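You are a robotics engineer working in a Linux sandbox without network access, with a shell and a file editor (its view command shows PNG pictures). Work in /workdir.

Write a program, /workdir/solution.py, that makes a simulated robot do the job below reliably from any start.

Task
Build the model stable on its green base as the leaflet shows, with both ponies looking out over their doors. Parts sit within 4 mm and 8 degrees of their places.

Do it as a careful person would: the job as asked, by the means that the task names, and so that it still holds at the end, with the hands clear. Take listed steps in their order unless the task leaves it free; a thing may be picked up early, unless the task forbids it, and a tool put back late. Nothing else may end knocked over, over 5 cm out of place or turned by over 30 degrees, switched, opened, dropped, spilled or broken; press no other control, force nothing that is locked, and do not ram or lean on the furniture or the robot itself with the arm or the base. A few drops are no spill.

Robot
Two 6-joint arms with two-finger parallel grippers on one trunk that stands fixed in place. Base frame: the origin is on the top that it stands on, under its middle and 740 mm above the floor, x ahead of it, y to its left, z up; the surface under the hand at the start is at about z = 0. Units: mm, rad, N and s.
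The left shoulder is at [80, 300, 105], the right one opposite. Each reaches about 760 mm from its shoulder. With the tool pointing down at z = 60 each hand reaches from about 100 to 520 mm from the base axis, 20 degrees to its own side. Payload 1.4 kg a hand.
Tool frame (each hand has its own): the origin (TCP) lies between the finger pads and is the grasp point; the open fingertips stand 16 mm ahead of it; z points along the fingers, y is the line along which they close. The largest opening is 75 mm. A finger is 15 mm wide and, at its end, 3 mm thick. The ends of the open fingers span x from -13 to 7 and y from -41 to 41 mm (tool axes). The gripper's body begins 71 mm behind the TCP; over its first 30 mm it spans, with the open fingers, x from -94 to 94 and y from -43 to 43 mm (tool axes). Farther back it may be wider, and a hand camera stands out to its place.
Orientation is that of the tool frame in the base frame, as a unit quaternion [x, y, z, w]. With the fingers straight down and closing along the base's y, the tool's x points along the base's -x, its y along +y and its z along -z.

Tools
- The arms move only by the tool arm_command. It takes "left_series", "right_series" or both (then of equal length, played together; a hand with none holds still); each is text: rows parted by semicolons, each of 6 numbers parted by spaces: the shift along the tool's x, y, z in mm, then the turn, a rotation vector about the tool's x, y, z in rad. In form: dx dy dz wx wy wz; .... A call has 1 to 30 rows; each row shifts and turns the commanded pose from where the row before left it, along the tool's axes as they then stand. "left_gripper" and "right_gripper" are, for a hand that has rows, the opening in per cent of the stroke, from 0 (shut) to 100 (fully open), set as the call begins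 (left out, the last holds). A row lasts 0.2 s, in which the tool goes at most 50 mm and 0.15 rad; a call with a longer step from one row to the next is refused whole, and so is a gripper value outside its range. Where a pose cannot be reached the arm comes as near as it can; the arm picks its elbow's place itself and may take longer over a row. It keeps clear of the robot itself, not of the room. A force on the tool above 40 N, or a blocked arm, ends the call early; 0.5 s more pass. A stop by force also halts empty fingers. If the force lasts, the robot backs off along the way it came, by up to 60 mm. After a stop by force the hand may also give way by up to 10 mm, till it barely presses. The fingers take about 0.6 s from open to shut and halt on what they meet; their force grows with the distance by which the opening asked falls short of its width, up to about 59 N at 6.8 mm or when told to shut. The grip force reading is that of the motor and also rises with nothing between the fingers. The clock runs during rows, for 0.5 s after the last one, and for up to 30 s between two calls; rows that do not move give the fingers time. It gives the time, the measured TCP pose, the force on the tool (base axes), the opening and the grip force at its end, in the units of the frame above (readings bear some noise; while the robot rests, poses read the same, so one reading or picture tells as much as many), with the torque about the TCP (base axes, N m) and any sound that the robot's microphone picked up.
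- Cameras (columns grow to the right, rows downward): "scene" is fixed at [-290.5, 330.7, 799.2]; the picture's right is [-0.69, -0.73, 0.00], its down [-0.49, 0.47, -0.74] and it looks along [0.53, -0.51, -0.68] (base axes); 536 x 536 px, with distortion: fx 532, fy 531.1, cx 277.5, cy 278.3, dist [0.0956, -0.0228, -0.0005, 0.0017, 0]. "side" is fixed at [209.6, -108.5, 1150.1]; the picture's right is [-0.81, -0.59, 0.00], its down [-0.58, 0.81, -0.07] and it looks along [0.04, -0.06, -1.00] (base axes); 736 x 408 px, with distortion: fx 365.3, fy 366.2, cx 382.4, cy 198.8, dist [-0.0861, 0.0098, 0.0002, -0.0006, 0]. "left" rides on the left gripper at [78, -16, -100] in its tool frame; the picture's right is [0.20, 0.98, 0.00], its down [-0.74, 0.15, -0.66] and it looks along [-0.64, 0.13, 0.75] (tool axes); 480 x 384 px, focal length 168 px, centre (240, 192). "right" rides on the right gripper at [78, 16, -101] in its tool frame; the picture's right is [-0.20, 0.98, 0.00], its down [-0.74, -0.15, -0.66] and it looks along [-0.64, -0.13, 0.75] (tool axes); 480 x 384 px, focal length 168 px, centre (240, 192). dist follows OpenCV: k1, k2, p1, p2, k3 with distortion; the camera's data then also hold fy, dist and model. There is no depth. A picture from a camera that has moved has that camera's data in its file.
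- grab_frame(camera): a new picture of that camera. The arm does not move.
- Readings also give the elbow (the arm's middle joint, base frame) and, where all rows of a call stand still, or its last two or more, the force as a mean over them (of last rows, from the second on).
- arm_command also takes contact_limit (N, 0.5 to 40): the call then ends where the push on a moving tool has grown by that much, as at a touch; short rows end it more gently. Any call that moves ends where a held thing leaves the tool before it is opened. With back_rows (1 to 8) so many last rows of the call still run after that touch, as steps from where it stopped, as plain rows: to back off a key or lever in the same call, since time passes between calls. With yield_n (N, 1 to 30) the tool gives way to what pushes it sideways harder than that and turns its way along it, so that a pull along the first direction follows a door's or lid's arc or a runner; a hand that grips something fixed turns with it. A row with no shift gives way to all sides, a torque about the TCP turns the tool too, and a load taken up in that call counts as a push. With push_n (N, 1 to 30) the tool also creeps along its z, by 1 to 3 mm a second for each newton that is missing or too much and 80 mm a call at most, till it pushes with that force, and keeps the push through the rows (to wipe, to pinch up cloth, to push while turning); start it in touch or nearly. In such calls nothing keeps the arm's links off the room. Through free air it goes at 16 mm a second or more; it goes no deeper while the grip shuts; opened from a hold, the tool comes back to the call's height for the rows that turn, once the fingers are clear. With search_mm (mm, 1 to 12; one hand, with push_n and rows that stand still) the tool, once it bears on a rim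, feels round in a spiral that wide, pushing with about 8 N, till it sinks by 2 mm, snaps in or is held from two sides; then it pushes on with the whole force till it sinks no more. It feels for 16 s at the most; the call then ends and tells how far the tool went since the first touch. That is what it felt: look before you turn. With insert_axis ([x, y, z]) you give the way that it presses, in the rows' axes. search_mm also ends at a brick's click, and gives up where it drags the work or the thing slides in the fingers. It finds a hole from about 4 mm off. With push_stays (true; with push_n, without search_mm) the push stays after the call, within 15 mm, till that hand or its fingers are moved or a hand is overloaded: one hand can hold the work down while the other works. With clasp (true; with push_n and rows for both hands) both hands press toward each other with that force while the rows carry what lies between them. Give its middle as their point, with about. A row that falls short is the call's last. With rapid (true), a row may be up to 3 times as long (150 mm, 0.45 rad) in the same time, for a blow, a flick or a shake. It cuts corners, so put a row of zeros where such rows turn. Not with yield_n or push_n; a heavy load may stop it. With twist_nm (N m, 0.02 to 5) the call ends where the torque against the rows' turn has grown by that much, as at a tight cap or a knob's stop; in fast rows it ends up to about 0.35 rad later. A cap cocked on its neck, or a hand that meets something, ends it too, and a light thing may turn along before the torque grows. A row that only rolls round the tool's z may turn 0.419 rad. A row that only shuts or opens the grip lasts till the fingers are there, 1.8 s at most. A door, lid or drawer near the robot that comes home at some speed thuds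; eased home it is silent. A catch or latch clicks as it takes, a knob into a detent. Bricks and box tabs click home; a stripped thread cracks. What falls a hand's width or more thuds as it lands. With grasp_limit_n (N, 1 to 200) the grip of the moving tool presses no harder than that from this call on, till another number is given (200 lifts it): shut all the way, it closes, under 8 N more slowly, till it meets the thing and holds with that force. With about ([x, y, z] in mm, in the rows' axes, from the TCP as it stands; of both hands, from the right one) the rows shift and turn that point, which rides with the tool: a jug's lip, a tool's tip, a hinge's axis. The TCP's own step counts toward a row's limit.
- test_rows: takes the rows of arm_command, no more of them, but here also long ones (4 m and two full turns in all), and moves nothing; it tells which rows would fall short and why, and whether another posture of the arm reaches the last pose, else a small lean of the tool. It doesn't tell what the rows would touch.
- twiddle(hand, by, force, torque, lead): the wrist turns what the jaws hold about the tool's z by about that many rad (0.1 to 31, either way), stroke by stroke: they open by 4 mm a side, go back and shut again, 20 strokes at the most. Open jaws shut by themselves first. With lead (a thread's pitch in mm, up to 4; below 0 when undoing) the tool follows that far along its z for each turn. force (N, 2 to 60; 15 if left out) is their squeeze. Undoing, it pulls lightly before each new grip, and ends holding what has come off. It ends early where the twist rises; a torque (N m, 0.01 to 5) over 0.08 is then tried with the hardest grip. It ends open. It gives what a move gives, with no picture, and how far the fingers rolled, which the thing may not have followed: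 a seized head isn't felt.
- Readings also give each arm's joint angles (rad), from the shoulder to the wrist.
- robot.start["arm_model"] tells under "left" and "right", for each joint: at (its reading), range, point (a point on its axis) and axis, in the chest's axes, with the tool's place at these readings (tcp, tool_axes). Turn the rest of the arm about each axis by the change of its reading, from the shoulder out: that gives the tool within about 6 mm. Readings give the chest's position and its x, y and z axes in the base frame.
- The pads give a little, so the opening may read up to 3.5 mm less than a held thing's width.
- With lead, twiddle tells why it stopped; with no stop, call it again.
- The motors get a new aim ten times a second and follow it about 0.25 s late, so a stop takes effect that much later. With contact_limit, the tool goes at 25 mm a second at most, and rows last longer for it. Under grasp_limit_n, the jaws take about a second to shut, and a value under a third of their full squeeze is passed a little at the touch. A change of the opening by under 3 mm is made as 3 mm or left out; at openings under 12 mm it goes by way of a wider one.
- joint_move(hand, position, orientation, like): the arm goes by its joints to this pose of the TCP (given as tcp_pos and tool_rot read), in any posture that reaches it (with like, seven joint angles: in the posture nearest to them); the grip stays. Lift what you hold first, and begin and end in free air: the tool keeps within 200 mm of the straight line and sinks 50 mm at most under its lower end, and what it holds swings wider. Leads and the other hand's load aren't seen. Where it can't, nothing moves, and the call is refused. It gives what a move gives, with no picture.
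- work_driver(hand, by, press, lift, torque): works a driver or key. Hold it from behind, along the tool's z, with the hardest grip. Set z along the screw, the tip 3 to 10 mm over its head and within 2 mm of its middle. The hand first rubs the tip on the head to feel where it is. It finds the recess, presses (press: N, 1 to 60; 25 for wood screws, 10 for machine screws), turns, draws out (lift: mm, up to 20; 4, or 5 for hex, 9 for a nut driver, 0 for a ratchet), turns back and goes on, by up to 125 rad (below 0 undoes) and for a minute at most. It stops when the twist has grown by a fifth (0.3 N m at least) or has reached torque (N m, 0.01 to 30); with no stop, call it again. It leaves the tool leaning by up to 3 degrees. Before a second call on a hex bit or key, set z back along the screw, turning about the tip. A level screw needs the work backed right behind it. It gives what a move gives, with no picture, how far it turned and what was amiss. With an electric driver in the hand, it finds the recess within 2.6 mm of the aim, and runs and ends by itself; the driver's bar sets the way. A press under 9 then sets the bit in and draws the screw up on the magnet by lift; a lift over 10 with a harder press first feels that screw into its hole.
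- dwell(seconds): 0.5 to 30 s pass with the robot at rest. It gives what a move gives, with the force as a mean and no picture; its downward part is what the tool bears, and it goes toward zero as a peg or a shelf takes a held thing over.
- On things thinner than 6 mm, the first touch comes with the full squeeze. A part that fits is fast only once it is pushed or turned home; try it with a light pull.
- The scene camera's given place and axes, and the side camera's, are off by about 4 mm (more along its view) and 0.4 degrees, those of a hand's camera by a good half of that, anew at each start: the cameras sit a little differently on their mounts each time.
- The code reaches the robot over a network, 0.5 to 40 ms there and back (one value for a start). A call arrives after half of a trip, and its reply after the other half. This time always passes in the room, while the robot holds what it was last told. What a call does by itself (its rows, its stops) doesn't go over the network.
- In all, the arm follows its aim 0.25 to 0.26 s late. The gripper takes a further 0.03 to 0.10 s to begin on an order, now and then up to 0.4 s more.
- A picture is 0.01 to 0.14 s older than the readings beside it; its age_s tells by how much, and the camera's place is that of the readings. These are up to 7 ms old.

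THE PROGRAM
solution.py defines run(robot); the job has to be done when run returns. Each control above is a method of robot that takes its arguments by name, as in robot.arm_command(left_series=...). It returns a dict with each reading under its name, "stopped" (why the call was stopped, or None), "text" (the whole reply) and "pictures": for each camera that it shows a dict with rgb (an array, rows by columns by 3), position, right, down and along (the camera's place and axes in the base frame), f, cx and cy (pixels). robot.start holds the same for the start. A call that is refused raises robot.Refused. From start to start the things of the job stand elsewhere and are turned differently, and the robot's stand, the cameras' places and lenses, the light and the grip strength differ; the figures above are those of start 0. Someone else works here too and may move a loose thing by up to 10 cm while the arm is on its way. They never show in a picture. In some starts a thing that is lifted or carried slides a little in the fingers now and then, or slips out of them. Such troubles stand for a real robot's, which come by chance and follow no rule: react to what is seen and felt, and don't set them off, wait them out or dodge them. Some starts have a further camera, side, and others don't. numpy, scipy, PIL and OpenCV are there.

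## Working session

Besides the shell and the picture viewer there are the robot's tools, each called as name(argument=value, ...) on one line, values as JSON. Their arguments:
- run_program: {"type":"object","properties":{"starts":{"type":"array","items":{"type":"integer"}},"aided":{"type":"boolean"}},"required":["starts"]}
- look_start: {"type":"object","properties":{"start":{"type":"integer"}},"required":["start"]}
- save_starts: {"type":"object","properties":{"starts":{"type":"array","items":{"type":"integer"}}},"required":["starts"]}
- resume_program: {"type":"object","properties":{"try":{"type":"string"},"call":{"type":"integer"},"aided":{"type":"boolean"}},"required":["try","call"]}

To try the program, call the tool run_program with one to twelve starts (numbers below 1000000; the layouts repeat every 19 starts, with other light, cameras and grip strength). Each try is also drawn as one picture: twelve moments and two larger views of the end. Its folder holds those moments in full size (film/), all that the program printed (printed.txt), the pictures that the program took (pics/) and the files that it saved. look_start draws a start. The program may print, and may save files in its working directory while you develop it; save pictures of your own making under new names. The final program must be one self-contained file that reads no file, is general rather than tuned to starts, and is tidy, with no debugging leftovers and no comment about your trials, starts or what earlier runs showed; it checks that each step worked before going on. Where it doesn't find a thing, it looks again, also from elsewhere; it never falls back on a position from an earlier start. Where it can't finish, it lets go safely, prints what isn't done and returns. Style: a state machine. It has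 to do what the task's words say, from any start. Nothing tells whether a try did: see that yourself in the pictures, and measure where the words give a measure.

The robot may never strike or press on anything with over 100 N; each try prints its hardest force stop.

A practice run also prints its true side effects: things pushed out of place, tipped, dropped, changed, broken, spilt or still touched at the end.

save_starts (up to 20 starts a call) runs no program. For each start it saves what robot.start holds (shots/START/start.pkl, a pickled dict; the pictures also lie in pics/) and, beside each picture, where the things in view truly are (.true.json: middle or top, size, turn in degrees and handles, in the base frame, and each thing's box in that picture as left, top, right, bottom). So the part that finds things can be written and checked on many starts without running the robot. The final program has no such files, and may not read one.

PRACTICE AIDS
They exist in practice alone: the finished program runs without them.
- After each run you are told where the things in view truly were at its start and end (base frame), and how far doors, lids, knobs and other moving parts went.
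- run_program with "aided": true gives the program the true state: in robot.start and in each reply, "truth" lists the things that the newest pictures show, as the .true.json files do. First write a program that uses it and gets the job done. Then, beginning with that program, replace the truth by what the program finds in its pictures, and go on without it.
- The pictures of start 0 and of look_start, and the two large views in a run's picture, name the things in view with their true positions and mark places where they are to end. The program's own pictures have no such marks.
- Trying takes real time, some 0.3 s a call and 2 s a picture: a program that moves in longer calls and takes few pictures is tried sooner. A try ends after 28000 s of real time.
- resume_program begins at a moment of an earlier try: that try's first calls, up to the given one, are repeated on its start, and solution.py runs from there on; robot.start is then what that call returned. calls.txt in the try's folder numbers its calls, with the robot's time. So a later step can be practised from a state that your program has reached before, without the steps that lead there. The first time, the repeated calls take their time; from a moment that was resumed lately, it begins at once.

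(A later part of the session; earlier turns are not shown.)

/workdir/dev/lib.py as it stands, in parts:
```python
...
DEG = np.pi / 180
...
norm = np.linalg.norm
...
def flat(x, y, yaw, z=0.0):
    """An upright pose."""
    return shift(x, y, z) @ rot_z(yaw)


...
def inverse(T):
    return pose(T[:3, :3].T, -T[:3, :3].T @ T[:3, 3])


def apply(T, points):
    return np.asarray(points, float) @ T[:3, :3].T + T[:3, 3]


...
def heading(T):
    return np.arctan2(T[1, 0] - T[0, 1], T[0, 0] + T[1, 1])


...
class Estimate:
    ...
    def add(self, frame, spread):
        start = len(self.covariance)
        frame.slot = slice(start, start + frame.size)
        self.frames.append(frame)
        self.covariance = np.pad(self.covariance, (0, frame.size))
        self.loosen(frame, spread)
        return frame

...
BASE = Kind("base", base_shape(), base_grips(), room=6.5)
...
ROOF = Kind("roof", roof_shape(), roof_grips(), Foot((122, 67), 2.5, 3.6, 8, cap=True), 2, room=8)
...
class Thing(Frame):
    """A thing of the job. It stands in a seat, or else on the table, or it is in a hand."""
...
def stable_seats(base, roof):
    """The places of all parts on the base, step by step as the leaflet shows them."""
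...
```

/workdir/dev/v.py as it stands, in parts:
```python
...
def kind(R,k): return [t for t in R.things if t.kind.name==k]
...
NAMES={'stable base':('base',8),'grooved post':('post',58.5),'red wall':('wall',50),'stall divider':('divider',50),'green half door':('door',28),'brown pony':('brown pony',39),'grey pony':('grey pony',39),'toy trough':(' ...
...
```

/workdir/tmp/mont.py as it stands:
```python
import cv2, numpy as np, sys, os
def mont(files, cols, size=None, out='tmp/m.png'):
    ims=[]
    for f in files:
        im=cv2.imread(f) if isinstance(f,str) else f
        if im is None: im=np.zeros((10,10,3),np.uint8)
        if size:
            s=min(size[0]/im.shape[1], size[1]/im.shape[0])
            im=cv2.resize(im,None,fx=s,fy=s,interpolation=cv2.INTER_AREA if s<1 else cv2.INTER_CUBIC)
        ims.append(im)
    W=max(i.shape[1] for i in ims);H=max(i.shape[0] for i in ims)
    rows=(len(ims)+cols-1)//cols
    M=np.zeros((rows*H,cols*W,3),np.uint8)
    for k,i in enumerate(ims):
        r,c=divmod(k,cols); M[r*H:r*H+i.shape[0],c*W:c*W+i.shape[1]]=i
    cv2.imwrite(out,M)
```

run_program(starts=[286,287,291,293,298,299])

```text
start 286: the program ran to its end; ended at 1737 s after 1042 calls; force stops 0; side effects: none; picture: runs/038_start286/film.png
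truly, at the start (base frame, mm): stable base middle [279.0, -263.0, 8.0], turned -160.0 degrees; grooved post middle [427.0, 248.0, 64.0], turned -97.0 degrees; grooved post middle [420.0, 201.0, 64.0], turned -97.0 degrees; grooved post middle [414.0, 153.0, 64.0], turned -97.0 degrees; grooved post middle [408.0, 106.0, 64.0], turned -97.0 degrees; grooved post middle [402.0, 58.0, 64.0], turned -97.0 degrees; grooved post middle [396.0, 10.0, 64.0], turned -97.0 degrees; red wall middle [287.0, 186.0, 55.0], turned -9.0 degrees; red wall middle [281.0, 147.0, 55.0], turned -9.0 degrees; red wall middle [275.0, 109.0, 55.0], turned -9.0 degrees; red wall middle [270.0, 70.0, 55.0], turned -9.0 degrees; stall divider middle [264.0, 31.0, 55.0], turned -9.0 degrees; green half door middle [258.0, -7.0, 33.0], turned -9.0 degrees; green half door middle [252.0, -46.0, 33.0], turned -9.0 degrees; brown pony middle [240.0, -471.0, 39.0], turned 30.0 degrees; grey pony middle [290.0, -578.0, 39.0], turned 31.0 degrees
truly, at the end (base frame, mm): stable base middle [318.0, -270.0, 8.0], turned -133.0 degrees; grooved post middle [222.0, -331.0, 63.0], turned 137.0 degrees; grooved post middle [296.0, -249.0, 63.0], turned 138.0 degrees; grooved post middle [303.0, -405.0, 63.0], turned -132.0 degrees; grooved post middle [378.0, -323.0, 63.0], turned -132.0 degrees; grooved post middle [371.0, -168.0, 63.0], turned -132.0 degrees; grooved post middle [452.0, -243.0, 63.0], turned -132.0 degrees; red wall middle [263.0, -368.0, 66.0], turned -42.0 degrees; red wall middle [341.0, -363.0, 66.0], turned 48.0 degrees; red wall middle [415.0, -283.0, 66.0], turned 48.0 degrees; red wall middle [411.0, -205.0, 66.0], turned -43.0 degrees; stall divider middle [337.0, -286.0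, 66.0], turned -43.0 degrees; green half door middle [260.0, -290.0, 44.0], turned 48.0 degrees; green half door middle [334.0, -208.0, 44.0], turned 47.0 degrees; brown pony middle [370.0, -242.0, 51.0], turned 137.0 degrees; grey pony middle [296.0, -324.0, 51.0], turned 137.0 degrees
The stable is built.

start 287: the program ran to its end; ended at 1399 s after 902 calls; force stops 0; side effects: none; picture: runs/038_start287/film.png
truly, at the start (base frame, mm): stable base middle [320.0, 210.0, 8.0], turned -176.0 degrees; grooved post middle [436.0, 710.0, 64.0], turned -94.0 degrees; grooved post middle [433.0, 662.0, 64.0], turned -94.0 degrees; grooved post middle [429.0, 614.0, 64.0], turned -94.0 degrees; grooved post middle [425.0, 566.0, 64.0], turned -94.0 degrees; grooved post middle [422.0, 518.0, 64.0], turned -94.0 degrees; grooved post middle [418.0, 471.0, 64.0], turned -94.0 degrees; red wall middle [212.0, 676.0, 55.0], turned 12.0 degrees; red wall middle [221.0, 638.0, 55.0], turned 12.0 degrees; red wall middle [229.0, 599.0, 55.0], turned 12.0 degrees; red wall middle [237.0, 561.0, 55.0], turned 12.0 degrees; stall divider middle [245.0, 523.0, 55.0], turned 12.0 degrees; green half door middle [253.0, 485.0, 33.0], turned 12.0 degrees; green half door middle [261.0, 447.0, 33.0], turned 12.0 degrees; brown pony middle [119.0, -109.0, 39.0], turned -122.0 degrees; grey pony middle [112.0, 44.0, 39.0], turned 35.0 degrees
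truly, at the end (base frame, mm): stable base middle [300.0, 206.0, 8.0], turned -163.0 degrees; grooved post middle [186.0, 203.0, 63.0], turned -163.0 degrees; grooved post middle [291.0, 235.0, 63.0], turned -163.0 degrees; grooved post middle [217.0, 98.0, 63.0], turned 107.0 degrees; grooved post middle [322.0, 129.0, 63.0], turned 106.0 degrees; grooved post middle [397.0, 266.0, 63.0], turned -163.0 degrees; grooved post middle [428.0, 160.0, 63.0], turned -164.0 degrees; red wall middle [202.0, 151.0, 66.0], turned -73.0 degrees; red wall middle [270.0, 114.0, 66.0], turned 17.0 degrees; red wall middle [375.0, 145.0, 66.0], turned 16.0 degrees; red wall middle [412.0, 213.0, 66.0], turned -73.0 degrees; stall divider middle [307.0, 182.0, 66.0], turned -74.0 degrees; green half door middle [239.0, 219.0, 44.0], turned 17.0 degrees; green half door middle [344.0, 250.0, 44.0], turned 16.0 degrees; brown pony middle [359.0, 202.0, 51.0], turned 106.0 degrees; grey pony middle [253.0, 171.0, 51.0], turned 107.0 degrees
The stable is built.

start 291: the program ran to its end; ended at 2300 s after 1381 calls; force stops 0; side effects: none; picture: runs/038_start291/film.png
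truly, at the start (base frame, mm): stable base middle [291.0, -253.0, 8.0], turned -89.0 degrees; grooved post middle [407.0, 237.0, 64.0], turned -80.0 degrees; grooved post middle [415.0, 189.0, 64.0], turned -80.0 degrees; grooved post middle [423.0, 142.0, 64.0], turned -80.0 degrees; grooved post middle [431.0, 95.0, 64.0], turned -80.0 degrees; grooved post middle [439.0, 47.0, 64.0], turned -80.0 degrees; grooved post middle [447.0, 0.0, 64.0], turned -80.0 degrees; red wall middle [260.0, 180.0, 55.0], turned -3.0 degrees; red wall middle [258.0, 141.0, 55.0], turned -3.0 degrees; red wall middle [255.0, 102.0, 55.0], turned -3.0 degrees; red wall middle [253.0, 63.0, 55.0], turned -3.0 degrees; stall divider middle [251.0, 24.0, 55.0], turned -3.0 degrees; green half door middle [249.0, -15.0, 33.0], turned -3.0 degrees; green half door middle [246.0, -54.0, 33.0], turned -3.0 degrees; brown pony middle [190.0, -448.0, 39.0], turned -78.0 degrees; grey pony middle [301.0, -583.0, 39.0], turned 142.0 degrees
truly, at the end (base frame, mm): stable base middle [299.0, -269.0, 8.0], turned -135.0 degrees; grooved post middle [200.0, -325.0, 63.0], turned -135.0 degrees; grooved post middle [278.0, -248.0, 63.0], turned 134.0 degrees; grooved post middle [278.0, -403.0, 63.0], turned -135.0 degrees; grooved post middle [356.0, -326.0, 63.0], turned -135.0 degrees; grooved post middle [356.0, -170.0, 63.0], turned -135.0 degrees; grooved post middle [434.0, -248.0, 63.0], turned -135.0 degrees; red wall middle [240.0, -365.0, 66.0], turned -45.0 degrees; red wall middle [317.0, -364.0, 66.0], turned 45.0 degrees; red wall middle [394.0, -287.0, 66.0], turned 45.0 degrees; red wall middle [396.0, -210.0, 66.0], turned -45.0 degrees; stall divider middle [317.0,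 -287.0, 66.0], turned -45.0 degrees; green half door middle [239.0, -287.0, 44.0], turned 45.0 degrees; green half door middle [317.0, -209.0, 44.0], turned 45.0 degrees; brown pony middle [352.0, -244.0, 51.0], turned 135.0 degrees; grey pony middle [275.0, -322.0, 51.0], turned 135.0 degrees
The stable is built.

start 293: the program ran to its end; ended at 1498 s after 989 calls; force stops 0; side effects: none; picture: runs/038_start293/film.png
truly, at the start (base frame, mm): stable base middle [279.0, 204.0, 8.0], turned -86.0 degrees; grooved post middle [328.0, 670.0, 64.0], turned -86.0 degrees; grooved post middle [331.0, 622.0, 64.0], turned -86.0 degrees; grooved post middle [334.0, 574.0, 64.0], turned -86.0 degrees; grooved post middle [337.0, 526.0, 64.0], turned -86.0 degrees; grooved post middle [340.0, 478.0, 64.0], turned -86.0 degrees; grooved post middle [343.0, 430.0, 64.0], turned -86.0 degrees; red wall middle [170.0, 623.0, 55.0], turned 13.0 degrees; red wall middle [179.0, 585.0, 55.0], turned 13.0 degrees; red wall middle [188.0, 547.0, 55.0], turned 13.0 degrees; red wall middle [196.0, 509.0, 55.0], turned 13.0 degrees; stall divider middle [205.0, 471.0, 55.0], turned 13.0 degrees; green half door middle [214.0, 433.0, 33.0], turned 13.0 degrees; green half door middle [223.0, 395.0, 33.0], turned 13.0 degrees; brown pony middle [333.0, -12.0, 39.0], turned -135.0 degrees; grey pony middle [83.0, 105.0, 39.0], turned 176.0 degrees
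truly, at the end (base frame, mm): stable base middle [277.0, 180.0, 8.0], turned -67.0 degrees; grooved post middle [207.0, 270.0, 63.0], turned -157.0 degrees; grooved post middle [249.0, 168.0, 63.0], turned 112.0 degrees; grooved post middle [309.0, 312.0, 63.0], turned -157.0 degrees; grooved post middle [351.0, 210.0, 63.0], turned -157.0 degrees; grooved post middle [292.0, 66.0, 63.0], turned 113.0 degrees; grooved post middle [394.0, 109.0, 63.0], turned 113.0 degrees; red wall middle [259.0, 291.0, 66.0], turned 23.0 degrees; red wall middle [330.0, 261.0, 66.0], turned -68.0 degrees; red wall middle [372.0, 159.0, 66.0], turned -67.0 degrees; red wall middle [343.0, 88.0, 66.0], turned 23.0 degrees; stall divider middle [301.0, 190.0, 66.0], turned 23.0 degrees; green half door middle [228.0, 219.0, 44.0], turned -68.0 degrees; green half door middle [270.0, 117.0, 44.0], turned -67.0 degrees; brown pony middle [274.0, 238.0, 51.0], turned -157.0 degrees; grey pony middle [317.0, 137.0, 51.0], turned -158.0 degrees
The stable is built.

start 298: the program ran to its end; ended at 1553 s after 954 calls; force stops 0; side effects: none; picture: runs/038_start298/film.png
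truly, at the start (base frame, mm): stable base middle [314.0, -250.0, 8.0], turned -98.0 degrees; grooved post middle [445.0, 211.0, 64.0], turned -93.0 degrees; grooved post middle [442.0, 163.0, 64.0], turned -93.0 degrees; grooved post middle [439.0, 115.0, 64.0], turned -93.0 degrees; grooved post middle [436.0, 68.0, 64.0], turned -93.0 degrees; grooved post middle [434.0, 20.0, 64.0], turned -93.0 degrees; grooved post middle [431.0, -28.0, 64.0], turned -93.0 degrees; red wall middle [290.0, 162.0, 55.0], turned 1.0 degrees; red wall middle [291.0, 123.0, 55.0], turned 1.0 degrees; red wall middle [292.0, 84.0, 55.0], turned 1.0 degrees; red wall middle [293.0, 45.0, 55.0], turned 1.0 degrees; stall divider middle [294.0, 6.0, 55.0], turned 1.0 degrees; green half door middle [294.0, -33.0, 33.0], turned 1.0 degrees; green half door middle [295.0, -72.0, 33.0], turned 1.0 degrees; brown pony middle [291.0, -513.0, 39.0], turned -81.0 degrees; grey pony middle [109.0, -469.0, 39.0], turned -79.0 degrees
truly, at the end (base frame, mm): stable base middle [319.0, -286.0, 8.0], turned -139.0 degrees; grooved post middle [216.0, -336.0, 63.0], turned 131.0 degrees; grooved post middle [299.0, -263.0, 63.0], turned 131.0 degrees; grooved post middle [289.0, -419.0, 63.0], turned -139.0 degrees; grooved post middle [371.0, -347.0, 63.0], turned -139.0 degrees; grooved post middle [382.0, -191.0, 63.0], turned -139.0 degrees; grooved post middle [454.0, -274.0, 63.0], turned -139.0 degrees; red wall middle [253.0, -378.0, 66.0], turned -49.0 degrees; red wall middle [330.0, -383.0, 66.0], turned 41.0 degrees; red wall middle [412.0, -310.0, 66.0], turned 41.0 degrees; red wall middle [419.0, -233.0, 66.0], turned -49.0 degrees; stall divider middle [335.0, -306.0,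 66.0], turned -49.0 degrees; green half door middle [258.0, -299.0, 44.0], turned 41.0 degrees; green half door middle [340.0, -228.0, 44.0], turned 41.0 degrees; brown pony middle [374.0, -265.0, 51.0], turned 131.0 degrees; grey pony middle [290.0, -337.0, 51.0], turned 131.0 degrees
The stable is built.

start 299: the program ran to its end; ended at 1356 s after 868 calls; force stops 0; side effects: none; picture: runs/038_start299/film.png
truly, at the start (base frame, mm): stable base middle [349.0, 221.0, 8.0], turned -170.0 degrees; grooved post middle [402.0, 660.0, 64.0], turned -88.0 degrees; grooved post middle [404.0, 612.0, 64.0], turned -88.0 degrees; grooved post middle [406.0, 564.0, 64.0], turned -88.0 degrees; grooved post middle [407.0, 516.0, 64.0], turned -88.0 degrees; grooved post middle [409.0, 468.0, 64.0], turned -88.0 degrees; grooved post middle [411.0, 420.0, 64.0], turned -88.0 degrees; red wall middle [206.0, 686.0, 55.0], turned 22.0 degrees; red wall middle [221.0, 650.0, 55.0], turned 22.0 degrees; red wall middle [235.0, 614.0, 55.0], turned 22.0 degrees; red wall middle [250.0, 578.0, 55.0], turned 22.0 degrees; stall divider middle [264.0, 541.0, 55.0], turned 22.0 degrees; green half door middle [279.0, 505.0, 33.0], turned 22.0 degrees; green half door middle [293.0, 469.0, 33.0], turned 22.0 degrees; brown pony middle [173.0, -130.0, 39.0], turned 126.0 degrees; grey pony middle [158.0, -22.0, 39.0], turned -179.0 degrees
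truly, at the end (base frame, mm): stable base middle [277.0, 147.0, 8.0], turned -172.0 degrees; grooved post middle [165.0, 161.0, 63.0], turned -172.0 degrees; grooved post middle [273.0, 176.0, 63.0], turned -172.0 degrees; grooved post middle [179.0, 52.0, 63.0], turned 98.0 degrees; grooved post middle [288.0, 67.0, 63.0], turned 98.0 degrees; grooved post middle [381.0, 191.0, 63.0], turned -172.0 degrees; grooved post middle [396.0, 83.0, 63.0], turned -172.0 degrees; red wall middle [172.0, 107.0, 66.0], turned -82.0 degrees; red wall middle [233.0, 60.0, 66.0], turned 8.0 degrees; red wall middle [342.0, 75.0, 66.0], turned 8.0 degrees; red wall middle [389.0, 137.0, 66.0], turned -82.0 degrees; stall divider middle [280.0, 122.0, 66.0], turned -82.0 degrees; green half door middle [218.0, 169.0, 44.0], turned 8.0 degrees; green half door middle [326.0, 184.0, 44.0], turned 8.0 degrees; brown pony middle [335.0, 135.0, 51.0], turned 98.0 degrees; grey pony middle [225.0, 119.0, 51.0], turned 98.0 degrees
The stable is built.
```

View /workdir/runs/038_start286/film.png

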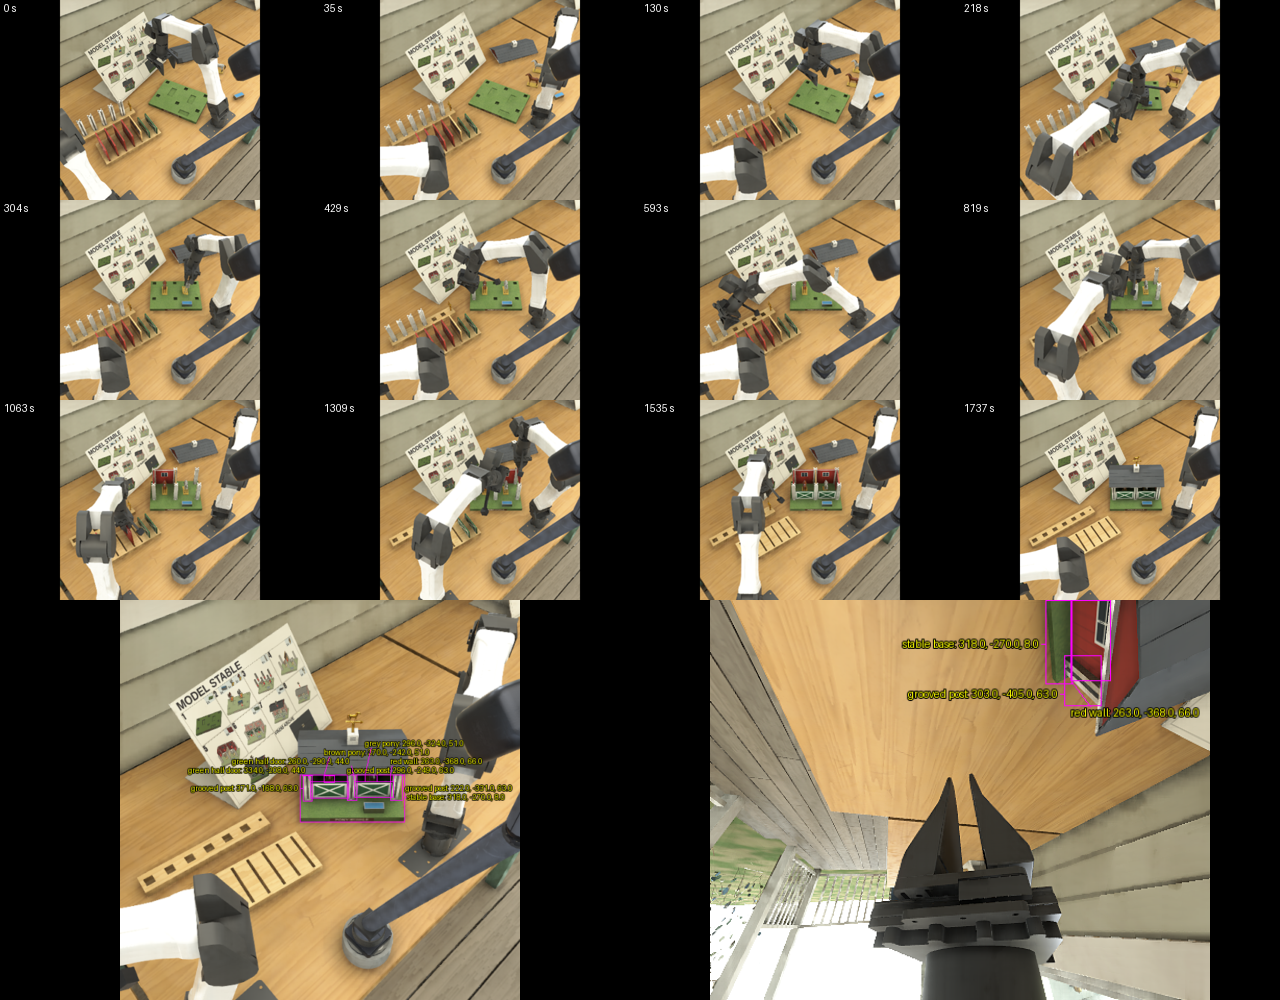

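```bash
cd /workdir; ls runs/038_start286 runs/038_start286/film; ls runs/038_start286/pics | wc -l; ls runs/038_start286/pics | sort -n | tail -8; cat tmp/endcheck.py; tail -5 runs/038_start286/calls.txt | cut -c1-200
```

```text
runs/038_start286:
calls.txt
film
film.png
pics
printed.txt
solution.py

runs/038_start286/film:
00_0s.png
01_35s.png
02_130s.png
03_218s.png
04_304s.png
05_429s.png
06_593s.png
07_819s.png
08_1063s.png
09_1309s.png
10_1535s.png
11_1737s.png
928
1091_right.json
1091_right.png
1093_left.json
1093_left.png
1094_right.json
1094_right.png
1099_right.json
1099_right.png
from v import *
Room.note=lambda *a:0
ims=[]
for d in sorted(sum((glob.glob('/workdir/runs/%s_*'%r) for r in sys.argv[1:]),[])):
    if not os.path.exists(d+'/truth.pkl'): continue
    T=truths(d);last={}
    for k in sorted(T):
        for t in T[k]: last[t['name']]=(k,t)
    b=last['stable base'][1];B=inverse(flat(*b['centre'][:2],b['yaw']*DEG))
    print(d[-3:],max(T),[(n.split()[-1],k,fmt(apply(B,t['centre'])),(t['yaw']-b['yaw'])%360,t.get('tilt')) for n,(k,t) in last.items() if any(w in n for w in('roof','vane','trough'))])
    k=looks(d)[-1];R,s=load(d,k);ims.append(overlay(R,s,1,label=d[-3:],dots=False))
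mont(ims,3)
1038 1722.4 s arm_command
1039 1724.6 s arm_command
1040 1731.0 s arm_command
1041 1731.0 s grab_frame
1042 1737.1 s arm_command
```

```bash
cd /workdir
cat runs/038_start286/printed.txt | cut -c1-300; cat src/45_parts.py | sed -n 1,128p; cat runs/038_start286/pics/1099_right.json; cat dev/v.py | head -80
```

```text
The stable is built.
# ---------------------------------------------------------------- the kinds of parts and how they may be held

class Grip:
    """A way to hold a part: the tool's pose in the part's frame, the width between the pads, and how poor it is."""

    def __init__(self, tool, width, cost=0.0):
        self.pose, self.width, self.cost = tool, width, cost


def grip_at(point, yaw, tilt, width, cost=0.0, outward=0.0):
    """A grip from above; the angles are in degrees."""
    tool = shift(*point) @ rot_z(yaw * DEG) @ shift(outward) @ rot_y(np.pi - tilt * DEG)
    return Grip(tool, width, cost + ((tilt - 12) / 35) ** 2)


class Foot:
    """The end of a part that goes into a seat (or over it, if it is a cap), given by half its length and width.
    It is fed in tipped, with its far ends higher by rise; its low corner dips in at some inset from its place."""

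    def __init__(self, half, inset, dip, rise, cap=False):
        self.half, self.inset, self.dip, self.sense = np.array(half, float), inset, dip, -1 if cap else 1
        self.tips = np.minimum(np.arctan2(rise, 2 * self.half - 3), 16 * DEG)
        self.corners = list(itertools.product(*((-1, 1) if size else (0,) for size in half)))

    def tipped(self, corner, inset, height, part=1.0):
        """The part's pose over the seat's rim, with that corner low, so far inside its place and so high."""
        about_y, about_x = part * self.tips * corner * (1, -1)
        return (shift(*np.multiply(corner, -inset * self.sense), height)
                @ about(np.r_[self.half * corner, 0], twist((0, 0, 0, about_x, about_y, 0))))


class Kind:
    """What parts of one kind share. They look the same after a turn of 2 pi / turns; the open fingers leave them
    some room on each side; they are let go at a drop above their seat's floor; in a rack they may lean about x and y;
    the pads leave them more or less play about their upright axis."""

    def __init__(self, name, shape, grips=(), foot=None, turns=1, room=10.0, force=50.0, drop=0.0, leans=(0, 0),
                 play=1.0):
        self.name, self.shape, self.grips, self.foot = name, shape, grips, foot
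        self.turns, self.room, self.force, self.drop, self.leans, self.play = turns, room, force, drop, leans, play


def panel_grips(heights):
    return [grip_at((0, 0, z), yaw, tilt, 5, cost + abs(outward + 4) / 25, outward) for z, cost in heights
            for yaw in (0, 180) for tilt in (0, 10, 17, 24, 30, 36) for outward in (-34, -28, -16, -4, 8, 20, 26)]


def post_grips():
    return [grip_at((0, 0, z), yaw, tilt, 18, (z - 76) / 40) for z in (76, 88, 100) for yaw in (0, 90, 180, 270)
            for tilt in (0, 10, 20, 30, 38, 46, 54)]


def pony_grips():
    return [grip_at((x, 0, 47), yaw, tilt, 16, abs(x + 4) / 15) for x in (-4, -15, 8) for yaw in (0, 180)
            for tilt in range(-40, 51, 10)]


def trough_grips():
    return [grip_at((0, 0, 24.5), yaw + turn, tilt, width, width / 50) for turn in (0, 180)
            for yaw, width in ((0, 22), (90, 50)) for tilt in (-20, -10, 0, 10, 20, 30)]


def roof_grips():
    """By the cupola. Along the ridge the hand can be tilted less before its camera meets the roof."""
    return [grip_at((0, 0, z), yaw + turn, tilt, 26, z - 63) for yaw, z, steep in ((0, 63, (49,)), (90, 65, (52, 59)))
            for turn in (0, 180) for tilt in (0, 10, 20, 28, 36, 44, *steep)]


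def vane_grips():
    return [grip_at((0, 0, 50), yaw, tilt, 6, outward=-3) for yaw in (0, 180) for tilt in (0, 10, 20, 28, 36, 44, 52)]


def base_grips():
    """One fingertip in a socket, the other at the base's edge."""
    spans = [(x, -68.2, 57.6, abs(x) / 100) for x in (-110, 0, 110)] + [(0, 93.2, 7.6, 2)]
    return [grip_at((x, y, 25.5), yaw, 20, width, cost, -5.5) for x, y, width, cost in spans for yaw in (0, 180)]


WALL_GRIPS, DOOR_GRIPS = panel_grips([(57, 0), (70, 0.6), (84, 1.5)]), panel_grips([(42, 0), (49, 0.3), (56, 1)])
PANEL_FOOT = Foot((PANEL_HALF, 0), 2.2, 3.2, 10)
BASE = Kind("base", base_shape(), base_grips(), room=6.5)
POST = Kind("post", post_shape(), post_grips(), Foot((9, 9), 4.5, 3.6, 5.5), 4, room=7, leans=(0.07, 0.07), play=0.2)
WALL = Kind("wall", wall_shape(), WALL_GRIPS, PANEL_FOOT, 2, room=6, leans=(0.07, 0))
DIVIDER = Kind("divider", divider_shape(), WALL_GRIPS, PANEL_FOOT, 2, room=6, leans=(0.07, 0))
DOOR = Kind("door", door_shape(), DOOR_GRIPS, PANEL_FOOT, 2, room=6, drop=16, leans=(0.07, 0))
ROOF = Kind("roof", roof_shape(), roof_grips(), Foot((122, 67), 2.5, 3.6, 8, cap=True), 2, room=8)
TROUGH = Kind("trough", trough_shape(), trough_grips(), Foot((25, 11), 4.5, 3, 5.5), 2, force=30)
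PONIES = [Kind(coat + " pony", pony_shape(coat + " coat"), pony_grips(), Foot((29, 14), 4.5, 3, 5.5), room=8, force=30)
          for coat in ("brown", "grey")]
VANE = Kind("vane", vane_shape(), vane_grips(), Foot((0, 0), 0, 6, 0), room=8, leans=(0.05, 0.05))
LEAFLET, POST_RACK = Kind("leaflet", leaflet_shape()), Kind("post rack", post_rack_shape())
PANEL_RACK = Kind("panel rack", panel_rack_shape())


class Thing(Frame):
    """A thing of the job. It stands in a seat, or else on the table, or it is in a hand."""

    def __init__(self, kind, seat=None):
        super().__init__(kind.name, seat and seat.parent, seat.local if seat else np.eye(4), kind.shape)
        self.kind, self.seat, self.failures = kind, seat, []


class Seat:
    """A place for a part, as its pose on a parent (or the table). It sinks so deep into a hole, or else into the
    grooves of the posts that stand in two other seats."""

    def __init__(self, kind, parent, local, depth, between=()):
        self.kind, self.parent, self.local, self.depth, self.between = kind, parent, local, depth, between

    @property
    def world(self):
        return self.local if self.parent is None else self.parent.world @ self.local


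def stable_seats(base, roof):
    """The places of all parts on the base, step by step as the leaflet shows them."""
    groove, sunk, middle = POST_HEIGHT - SOCKET_DEPTH, BASE_TOP - RECESS_DEPTH, STALLS[0][1]
    posts = [Seat(POST, base, shift(x, y, BASE_TOP - SOCKET_DEPTH), SOCKET_DEPTH) for x, y in SOCKETS]

    def panels(kind, *pairs):
        return [Seat(kind, base, span(*(np.r_[SOCKETS[k], BASE_TOP] for k in pair)), groove, [posts[k] for k in pair])
                for pair in pairs]

    return [[Seat(TROUGH, base, shift(*TROUGH_PLACE, sunk), RECESS_DEPTH)],
            [Seat(kind, base, flat(x, y, -np.pi / 2, sunk), RECESS_DEPTH) for kind, (x, y) in zip(PONIES, STALLS)],
            posts, panels(DIVIDER, (4, 1)), panels(WALL, (0, 1), (1, 2), (3, 0), (5, 2)), panels(DOOR, (3, 4), (4, 5)),
            [Seat(ROOF, base, shift(0, middle, 116.5), 5.5)],
            [Seat(VANE, roof, shift(z=CUPOLA_TOP - VANE_DEPTH), VANE_DEPTH)]]
{"position": [236.8, -368.3, 307.9], "right": [-0.5937, 0.7883, 0.1613], "down": [0.2053, -0.0455, 0.9776], "along": [0.778, 0.6136, -0.1349], "f": 167.6, "cx": 240.0, "cy": 192.0, "age_s": 0.108}# offline viewing of saved looks
import sys,os
os.environ.setdefault('OPENBLAS_NUM_THREADS','1')
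sys.path.insert(0,'/workdir/dev');sys.path.insert(0,'/workdir/tmp')
from h import *
from mont import mont
Room.note=lambda s,*a:print(*map(fmt,a))
def run_dir(r): return r if '/' in str(r) else sorted(glob.glob('/workdir/runs/%s*'%r))[0]
def looks(r): return sorted(int(os.path.basename(f)[:4]) for f in glob.glob(run_dir(r)+'/st/*.pkl'))
def load(r,k,fit=True):
    R,arm,rgb,f,c,*sub=pickle.load(open(run_dir(r)+'/st/%04d.pkl'%k,'rb'))
    refresh(R);shot=Shot(arm,View(dict(rgb=rgb,f=f,cx=c[0]+.5,cy=c[1]+.5)),R.reply,*sub)
    if fit: R.observe(shot)
    return R,shot
def overlay(R,shot,sc=2,crop=None,label='',wire=(),dots=True,at=None,size=100):
    arm,view=shot.arm,shot.view;R.read(shot.reply)
    if at is not None:
        u,v=view.project(apply(inverse(arm.camera.world),at));w,h=(size,size) if np.isscalar(size) else size
        crop=(int(np.clip(u-w/2,0,480-w)),int(np.clip(v-h/2,0,384-h)),w,h)
    x,y,w,h=crop or (0,0,480,270)
    im=cv2.resize(view.rgb[y:y+h,x:x+w,::-1].astype('u1'),None,fx=sc,fy=sc,interpolation=cv2.INTER_CUBIC)
    P=lambda uv:tuple(np.round(((uv-(x,y)+.5)*sc-.5)*8).astype(int).tolist())
    if dots:
      edges=R.estimate.expected_edges(view,arm.camera,R.known()+arm.fingers,[R.table,arm.limbs[-1]]+R.robot_parts(arm))
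      if len(edges.item):
        edges.scan(2);off,q=edges.locate(np.zeros(len(edges.item)),1.5)
        for uv,o,g in zip(view.project(edges.points),off,q):
            cv2.circle(im,P(uv),7,(255,0,255) if abs(o)<1 and g>.25 else (255,255,0),-1,cv2.LINE_AA,3)
    for f in wire:
        E=apply(inverse(arm.camera.world)@f.world,f.shape.edges)
        for a,b in E[(E[:,:,2]>10).all(1)]: cv2.line(im,P(view.project(a)),P(view.project(b)),(0,0,255),1,cv2.LINE_AA,3)
    cv2.putText(im,str(label),(5,20),0,.6,(255,0,0),2);return im
def kind(R,k): return [t for t in R.things if t.kind.name==k]
def rectify(shot,T,x0,x1,z0,z1,sc=6,grid=10,label=''):
    """picture on the x-z plane of T"""
    X,Z=np.meshgrid(np.arange(x0,x1,1/sc),np.arange(z1,z0,-1/sc))
    uv=shot.view.project(apply(inverse(shot.arm.camera.world)@T,np.dstack([X,0*X,Z]))).astype('f4')
    im=cv2.remap(shot.view.rgb[...,::-1].astype('u1'),uv,None,cv2.INTER_CUBIC).copy()
    for x in range(int(np.ceil(x0/grid))*grid,x1,grid):
        for z in range(int(np.ceil(z0/grid))*grid,z1,grid): cv2.drawMarker(im,(int((x-x0)*sc),int((z1-z)*sc)),(255,0,0),0,5)
        cv2.putText(im,str(x),(int((x-x0)*sc)-8,im.shape[0]-3),0,.35,(255,0,0))
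    for z in range(int(np.ceil(z0/grid))*grid,z1,grid): cv2.putText(im,str(z),(0,int((z1-z)*sc)+3),0,.35,(255,0,0))
    cv2.putText(im,str(label),(25,15),0,.5,(0,0,255),1);return im
import functools
@functools.cache
def raw(r,k):
    R,arm,rgb,f,c=pickle.load(open(run_dir(r)+'/st/%04d.pkl'%k,'rb'))[:5]
    return arm.side,R.reply,View(dict(rgb=rgb,f=f,cx=c[0]+.5,cy=c[1]+.5))
def replay(R,r,ks):
    for k in ks:
        side,reply,view=raw(r,k);R.reply=reply;shot=Shot(R.arms[side=='right'],view,reply);R.observe(shot);shot.k=k
        yield shot
def fit_score(R,shot,thing):
    arm=shot.arm;known=R.known()+arm.fingers
    e=R.estimate.expected_edges(shot.view,arm.camera,known,[R.table,arm.limbs[-1]]);e.scan(3);off,q=e.locate(np.zeros(len(e.item)),2.5)
    m=(e.item==known.index(thing));return np.array([(np.clip(2*q[m],0,1)*np.exp(-off[m]**2/.5)).sum(),m.sum()])
@functools.cache
def truths(r):
    out={};f=open(run_dir(r)+'/truth.pkl','rb')
    try:
        while True: k,t=pickle.load(f);out[k]=t['things'] if isinstance(t,dict) else t
    except EOFError: return out
NAMES={'stable base':('base',8),'grooved post':('post',58.5),'red wall':('wall',50),'stall divider':('divider',50),'green half door':('door',28),'brown pony':('brown pony',39),'grey pony':('grey pony',39),'toy trough':('trough',10),'stable roof':('roof',35)}
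def true_of(r,k,thing):
    c=[t for t in truths(r).get(k,[]) if NAMES.get(t['name'],(t['name'],0))[0]==thing.name]
    if not c: return None
    mid=apply(thing.world,(5.5*('pony' in thing.name),0,NAMES.get(c[0]['name'],(0,0))[1]));t=min(c,key=lambda t:norm(t['centre']-mid))
    return t,mid
def err(r,k,R,thing):
    x=true_of(r,k,thing)
    if x is None: return '-'
    t,mid=x;p=360/thing.kind.turns
    return 'true %s yaw %s tilt %s | est-true %s %.1f'%(t['centre'],t['yaw'],t.get('tilt'),fmt(mid-t['centre']),(heading(thing.world)/DEG-t['yaw']+p/2)%p-p/2)
```

```bash
cd /workdir && mkdir -p ends && cat > ends/038.txt <<'E'
286 stable base middle [318.0, -270.0, 8.0], turned -133.0 degrees; grooved post middle [222.0, -331.0, 63.0], turned 137.0 degrees; grooved post middle [296.0, -249.0, 63.0], turned 138.0 degrees; grooved post middle [303.0, -405.0, 63.0], turned -132.0 degrees; grooved post middle [378.0, -323.0, 63.0], turned -132.0 degrees; grooved post middle [371.0, -168.0, 63.0], turned -132.0 degrees; grooved post middle [452.0, -243.0, 63.0], turned -132.0 degrees; red wall middle [263.0, -368.0, 66.0], turned -42.0 degrees; red wall middle [341.0, -363.0, 66.0], turned 48.0 degrees; red wall middle [415.0, -283.0, 66.0], turned 48.0 degrees; red wall middle [411.0, -205.0, 66.0], turned -43.0 degrees; stall divider middle [337.0, -286.0, 66.0], turned -43.0 degrees; green half door middle [260.0, -290.0, 44.0], turned 48.0 degrees; green half door middle [334.0, -208.0, 44.0], turned 47.0 degrees; brown pony middle [370.0, -242.0, 51.0], turned 137.0 degrees; grey pony middle [296.0, -324.0, 51.0], turned 137.0 degrees
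287 stable base middle [300.0, 206.0, 8.0], turned -163.0 degrees; grooved post middle [186.0, 203.0, 63.0], turned -163.0 degrees; grooved post middle [291.0, 235.0, 63.0], turned -163.0 degrees; grooved post middle [217.0, 98.0, 63.0], turned 107.0 degrees; grooved post middle [322.0, 129.0, 63.0], turned 106.0 degrees; grooved post middle [397.0, 266.0, 63.0], turned -163.0 degrees; grooved post middle [428.0, 160.0, 63.0], turned -164.0 degrees; red wall middle [202.0, 151.0, 66.0], turned -73.0 degrees; red wall middle [270.0, 114.0, 66.0], turned 17.0 degrees; red wall middle [375.0, 145.0, 66.0], turned 16.0 degrees; red wall middle [412.0, 213.0, 66.0], turned -73.0 degrees; stall divider middle [307.0, 182.0, 66.0], turned -74.0 degrees; green half door middle [239.0, 219.0, 44.0], turned 17.0 degrees; green half door middle [344.0, 250.0, 44.0], turned 16.0 degrees; brown pony middle [359.0, 202.0, 51.0], turned 106.0 degrees; grey pony middle [253.0, 171.0, 51.0], turned 107.0 degrees
291 stable base middle [299.0, -269.0, 8.0], turned -135.0 degrees; grooved post middle [200.0, -325.0, 63.0], turned -135.0 degrees; grooved post middle [278.0, -248.0, 63.0], turned 134.0 degrees; grooved post middle [278.0, -403.0, 63.0], turned -135.0 degrees; grooved post middle [356.0, -326.0, 63.0], turned -135.0 degrees; grooved post middle [356.0, -170.0, 63.0], turned -135.0 degrees; grooved post middle [434.0, -248.0, 63.0], turned -135.0 degrees; red wall middle [240.0, -365.0, 66.0], turned -45.0 degrees; red wall middle [317.0, -364.0, 66.0], turned 45.0 degrees; red wall middle [394.0, -287.0, 66.0], turned 45.0 degrees; red wall middle [396.0, -210.0, 66.0], turned -45.0 degrees; stall divider middle [317.0, -287.0, 66.0], turned -45.0 degrees; green half door middle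 [239.0, -287.0, 44.0], turned 45.0 degrees; green half door middle [317.0, -209.0, 44.0], turned 45.0 degrees; brown pony middle [352.0, -244.0, 51.0], turned 135.0 degrees; grey pony middle [275.0, -322.0, 51.0], turned 135.0 degrees
293 stable base middle [277.0, 180.0, 8.0], turned -67.0 degrees; grooved post middle [207.0, 270.0, 63.0], turned -157.0 degrees; grooved post middle [249.0, 168.0, 63.0], turned 112.0 degrees; grooved post middle [309.0, 312.0, 63.0], turned -157.0 degrees; grooved post middle [351.0, 210.0, 63.0], turned -157.0 degrees; grooved post middle [292.0, 66.0, 63.0], turned 113.0 degrees; grooved post middle [394.0, 109.0, 63.0], turned 113.0 degrees; red wall middle [259.0, 291.0, 66.0], turned 23.0 degrees; red wall middle [330.0, 261.0, 66.0], turned -68.0 degrees; red wall middle [372.0, 159.0, 66.0], turned -67.0 degrees; red wall middle [343.0, 88.0, 66.0], turned 23.0 degrees; stall divider middle [301.0, 190.0, 66.0], turned 23.0 degrees; green half door middle [228.0, 219.0, 44.0], turned -68.0 degrees; green half door middle [270.0, 117.0, 44.0], turned -67.0 degrees; brown pony middle [274.0, 238.0, 51.0], turned -157.0 degrees; grey pony middle [317.0, 137.0, 51.0], turned -158.0 degrees
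298 stable base middle [319.0, -286.0, 8.0], turned -139.0 degrees; grooved post middle [216.0, -336.0, 63.0], turned 131.0 degrees; grooved post middle [299.0, -263.0, 63.0], turned 131.0 degrees; grooved post middle [289.0, -419.0, 63.0], turned -139.0 degrees; grooved post middle [371.0, -347.0, 63.0], turned -139.0 degrees; grooved post middle [382.0, -191.0, 63.0], turned -139.0 degrees; grooved post middle [454.0, -274.0, 63.0], turned -139.0 degrees; red wall middle [253.0, -378.0, 66.0], turned -49.0 degrees; red wall middle [330.0, -383.0, 66.0], turned 41.0 degrees; red wall middle [412.0, -310.0, 66.0], turned 41.0 degrees; red wall middle [419.0, -233.0, 66.0], turned -49.0 degrees; stall divider middle [335.0, -306.0, 66.0], turned -49.0 degrees; green half door middle [258.0, -299.0, 44.0], turned 41.0 degrees; green half door middle [340.0, -228.0, 44.0], turned 41.0 degrees; brown pony middle [374.0, -265.0, 51.0], turned 131.0 degrees; grey pony middle [290.0, -337.0, 51.0], turned 131.0 degrees
299 stable base middle [277.0, 147.0, 8.0], turned -172.0 degrees; grooved post middle [165.0, 161.0, 63.0], turned -172.0 degrees; grooved post middle [273.0, 176.0, 63.0], turned -172.0 degrees; grooved post middle [179.0, 52.0, 63.0], turned 98.0 degrees; grooved post middle [288.0, 67.0, 63.0], turned 98.0 degrees; grooved post middle [381.0, 191.0, 63.0], turned -172.0 degrees; grooved post middle [396.0, 83.0, 63.0], turned -172.0 degrees; red wall middle [172.0, 107.0, 66.0], turned -82.0 degrees; red wall middle [233.0, 60.0, 66.0], turned 8.0 degrees; red wall middle [342.0, 75.0, 66.0], turned 8.0 degrees; red wall middle [389.0, 137.0, 66.0], turned -82.0 degrees; stall divider middle [280.0, 122.0, 66.0], turned -82.0 degrees; green half door middle [218.0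, 169.0, 44.0], turned 8.0 degrees; green half door middle [326.0, 184.0, 44.0], turned 8.0 degrees; brown pony middle [335.0, 135.0, 51.0], turned 98.0 degrees; grey pony middle [225.0, 119.0, 51.0], turned 98.0 degrees
E
cat > tmp/ends.py <<'E'
from v import *
import re,json
run=sys.argv[1]
Z={'post':63,'wall':66,'divider':66,'door':44,'brown pony':51,'grey pony':51}
ims=[]
for line in open('/workdir/ends/%s.txt'%run):
    n=line.split()[0]
    items=[(m[0].strip(),np.array(eval(m[1])),float(m[2])) for m in re.findall(r'([a-z ]+) middle (\[[^\]]*\]), turned (-?[\d.]+)',line)]
    b=[i for i in items if i[0]=='stable base'][0];B=flat(*b[1][:2],b[2]*DEG)
    base=Thing(BASE);base.local=B;roof=Thing(ROOF)
    seats=[s for st in stable_seats(base,roof) for s in st]
    worst=[0,0];used=set()
    for name,c,yaw in items:
        k=NAMES.get(name,(name,))[0]
        if k not in Z:
            if k!='base': print('   ',name,apply(inverse(B),c).round(1),(yaw-b[2])%360)
            continue
        d,s=min(((norm(np.r_[apply(s.world,(5.5*('pony' in k),0,0))[:2],Z[k]]-c),s) for s in seats if s.kind.name==k),key=lambda x:x[0])
        p=360/s.kind.turns;a=abs((heading(s.world)/DEG-yaw+p/2)%p-p/2);used.add(s)
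        worst=[max(worst[0],d),max(worst[1],a)]
    print(n,len(used),'seats; worst %.1f mm %.1f deg'%tuple(worst))
    d='/workdir/runs/%s_start%s'%(run,n)
    pics=sorted(glob.glob(d+'/pics/*_[lr]*.png'),key=lambda f:int(os.path.basename(f).split('_')[0]))
    f=cv2.imread(sorted(glob.glob(d+'/film/*.png'))[-1]);f=cv2.resize(f,(384,384),interpolation=cv2.INTER_AREA)
    row=np.hstack([f]+[cv2.imread(p) for p in pics[-2:]])[:330].copy();cv2.putText(row,n,(5,22),0,.7,(255,0,0),2);ims.append(row)
for k in range(0,len(ims),3): cv2.imwrite('/workdir/tmp/e%d.png'%(k//3),np.vstack(ims[k:k+3]))
E
./r tmp/ends.py 038
```

```text
286 15 seats; worst 2.7 mm 1.0 deg
287 15 seats; worst 1.8 mm 1.0 deg
291 15 seats; worst 1.9 mm 1.0 deg
293 15 seats; worst 2.0 mm 1.0 deg
298 15 seats; worst 1.2 mm 0.0 deg
299 15 seats; worst 1.3 mm 0.0 deg
```

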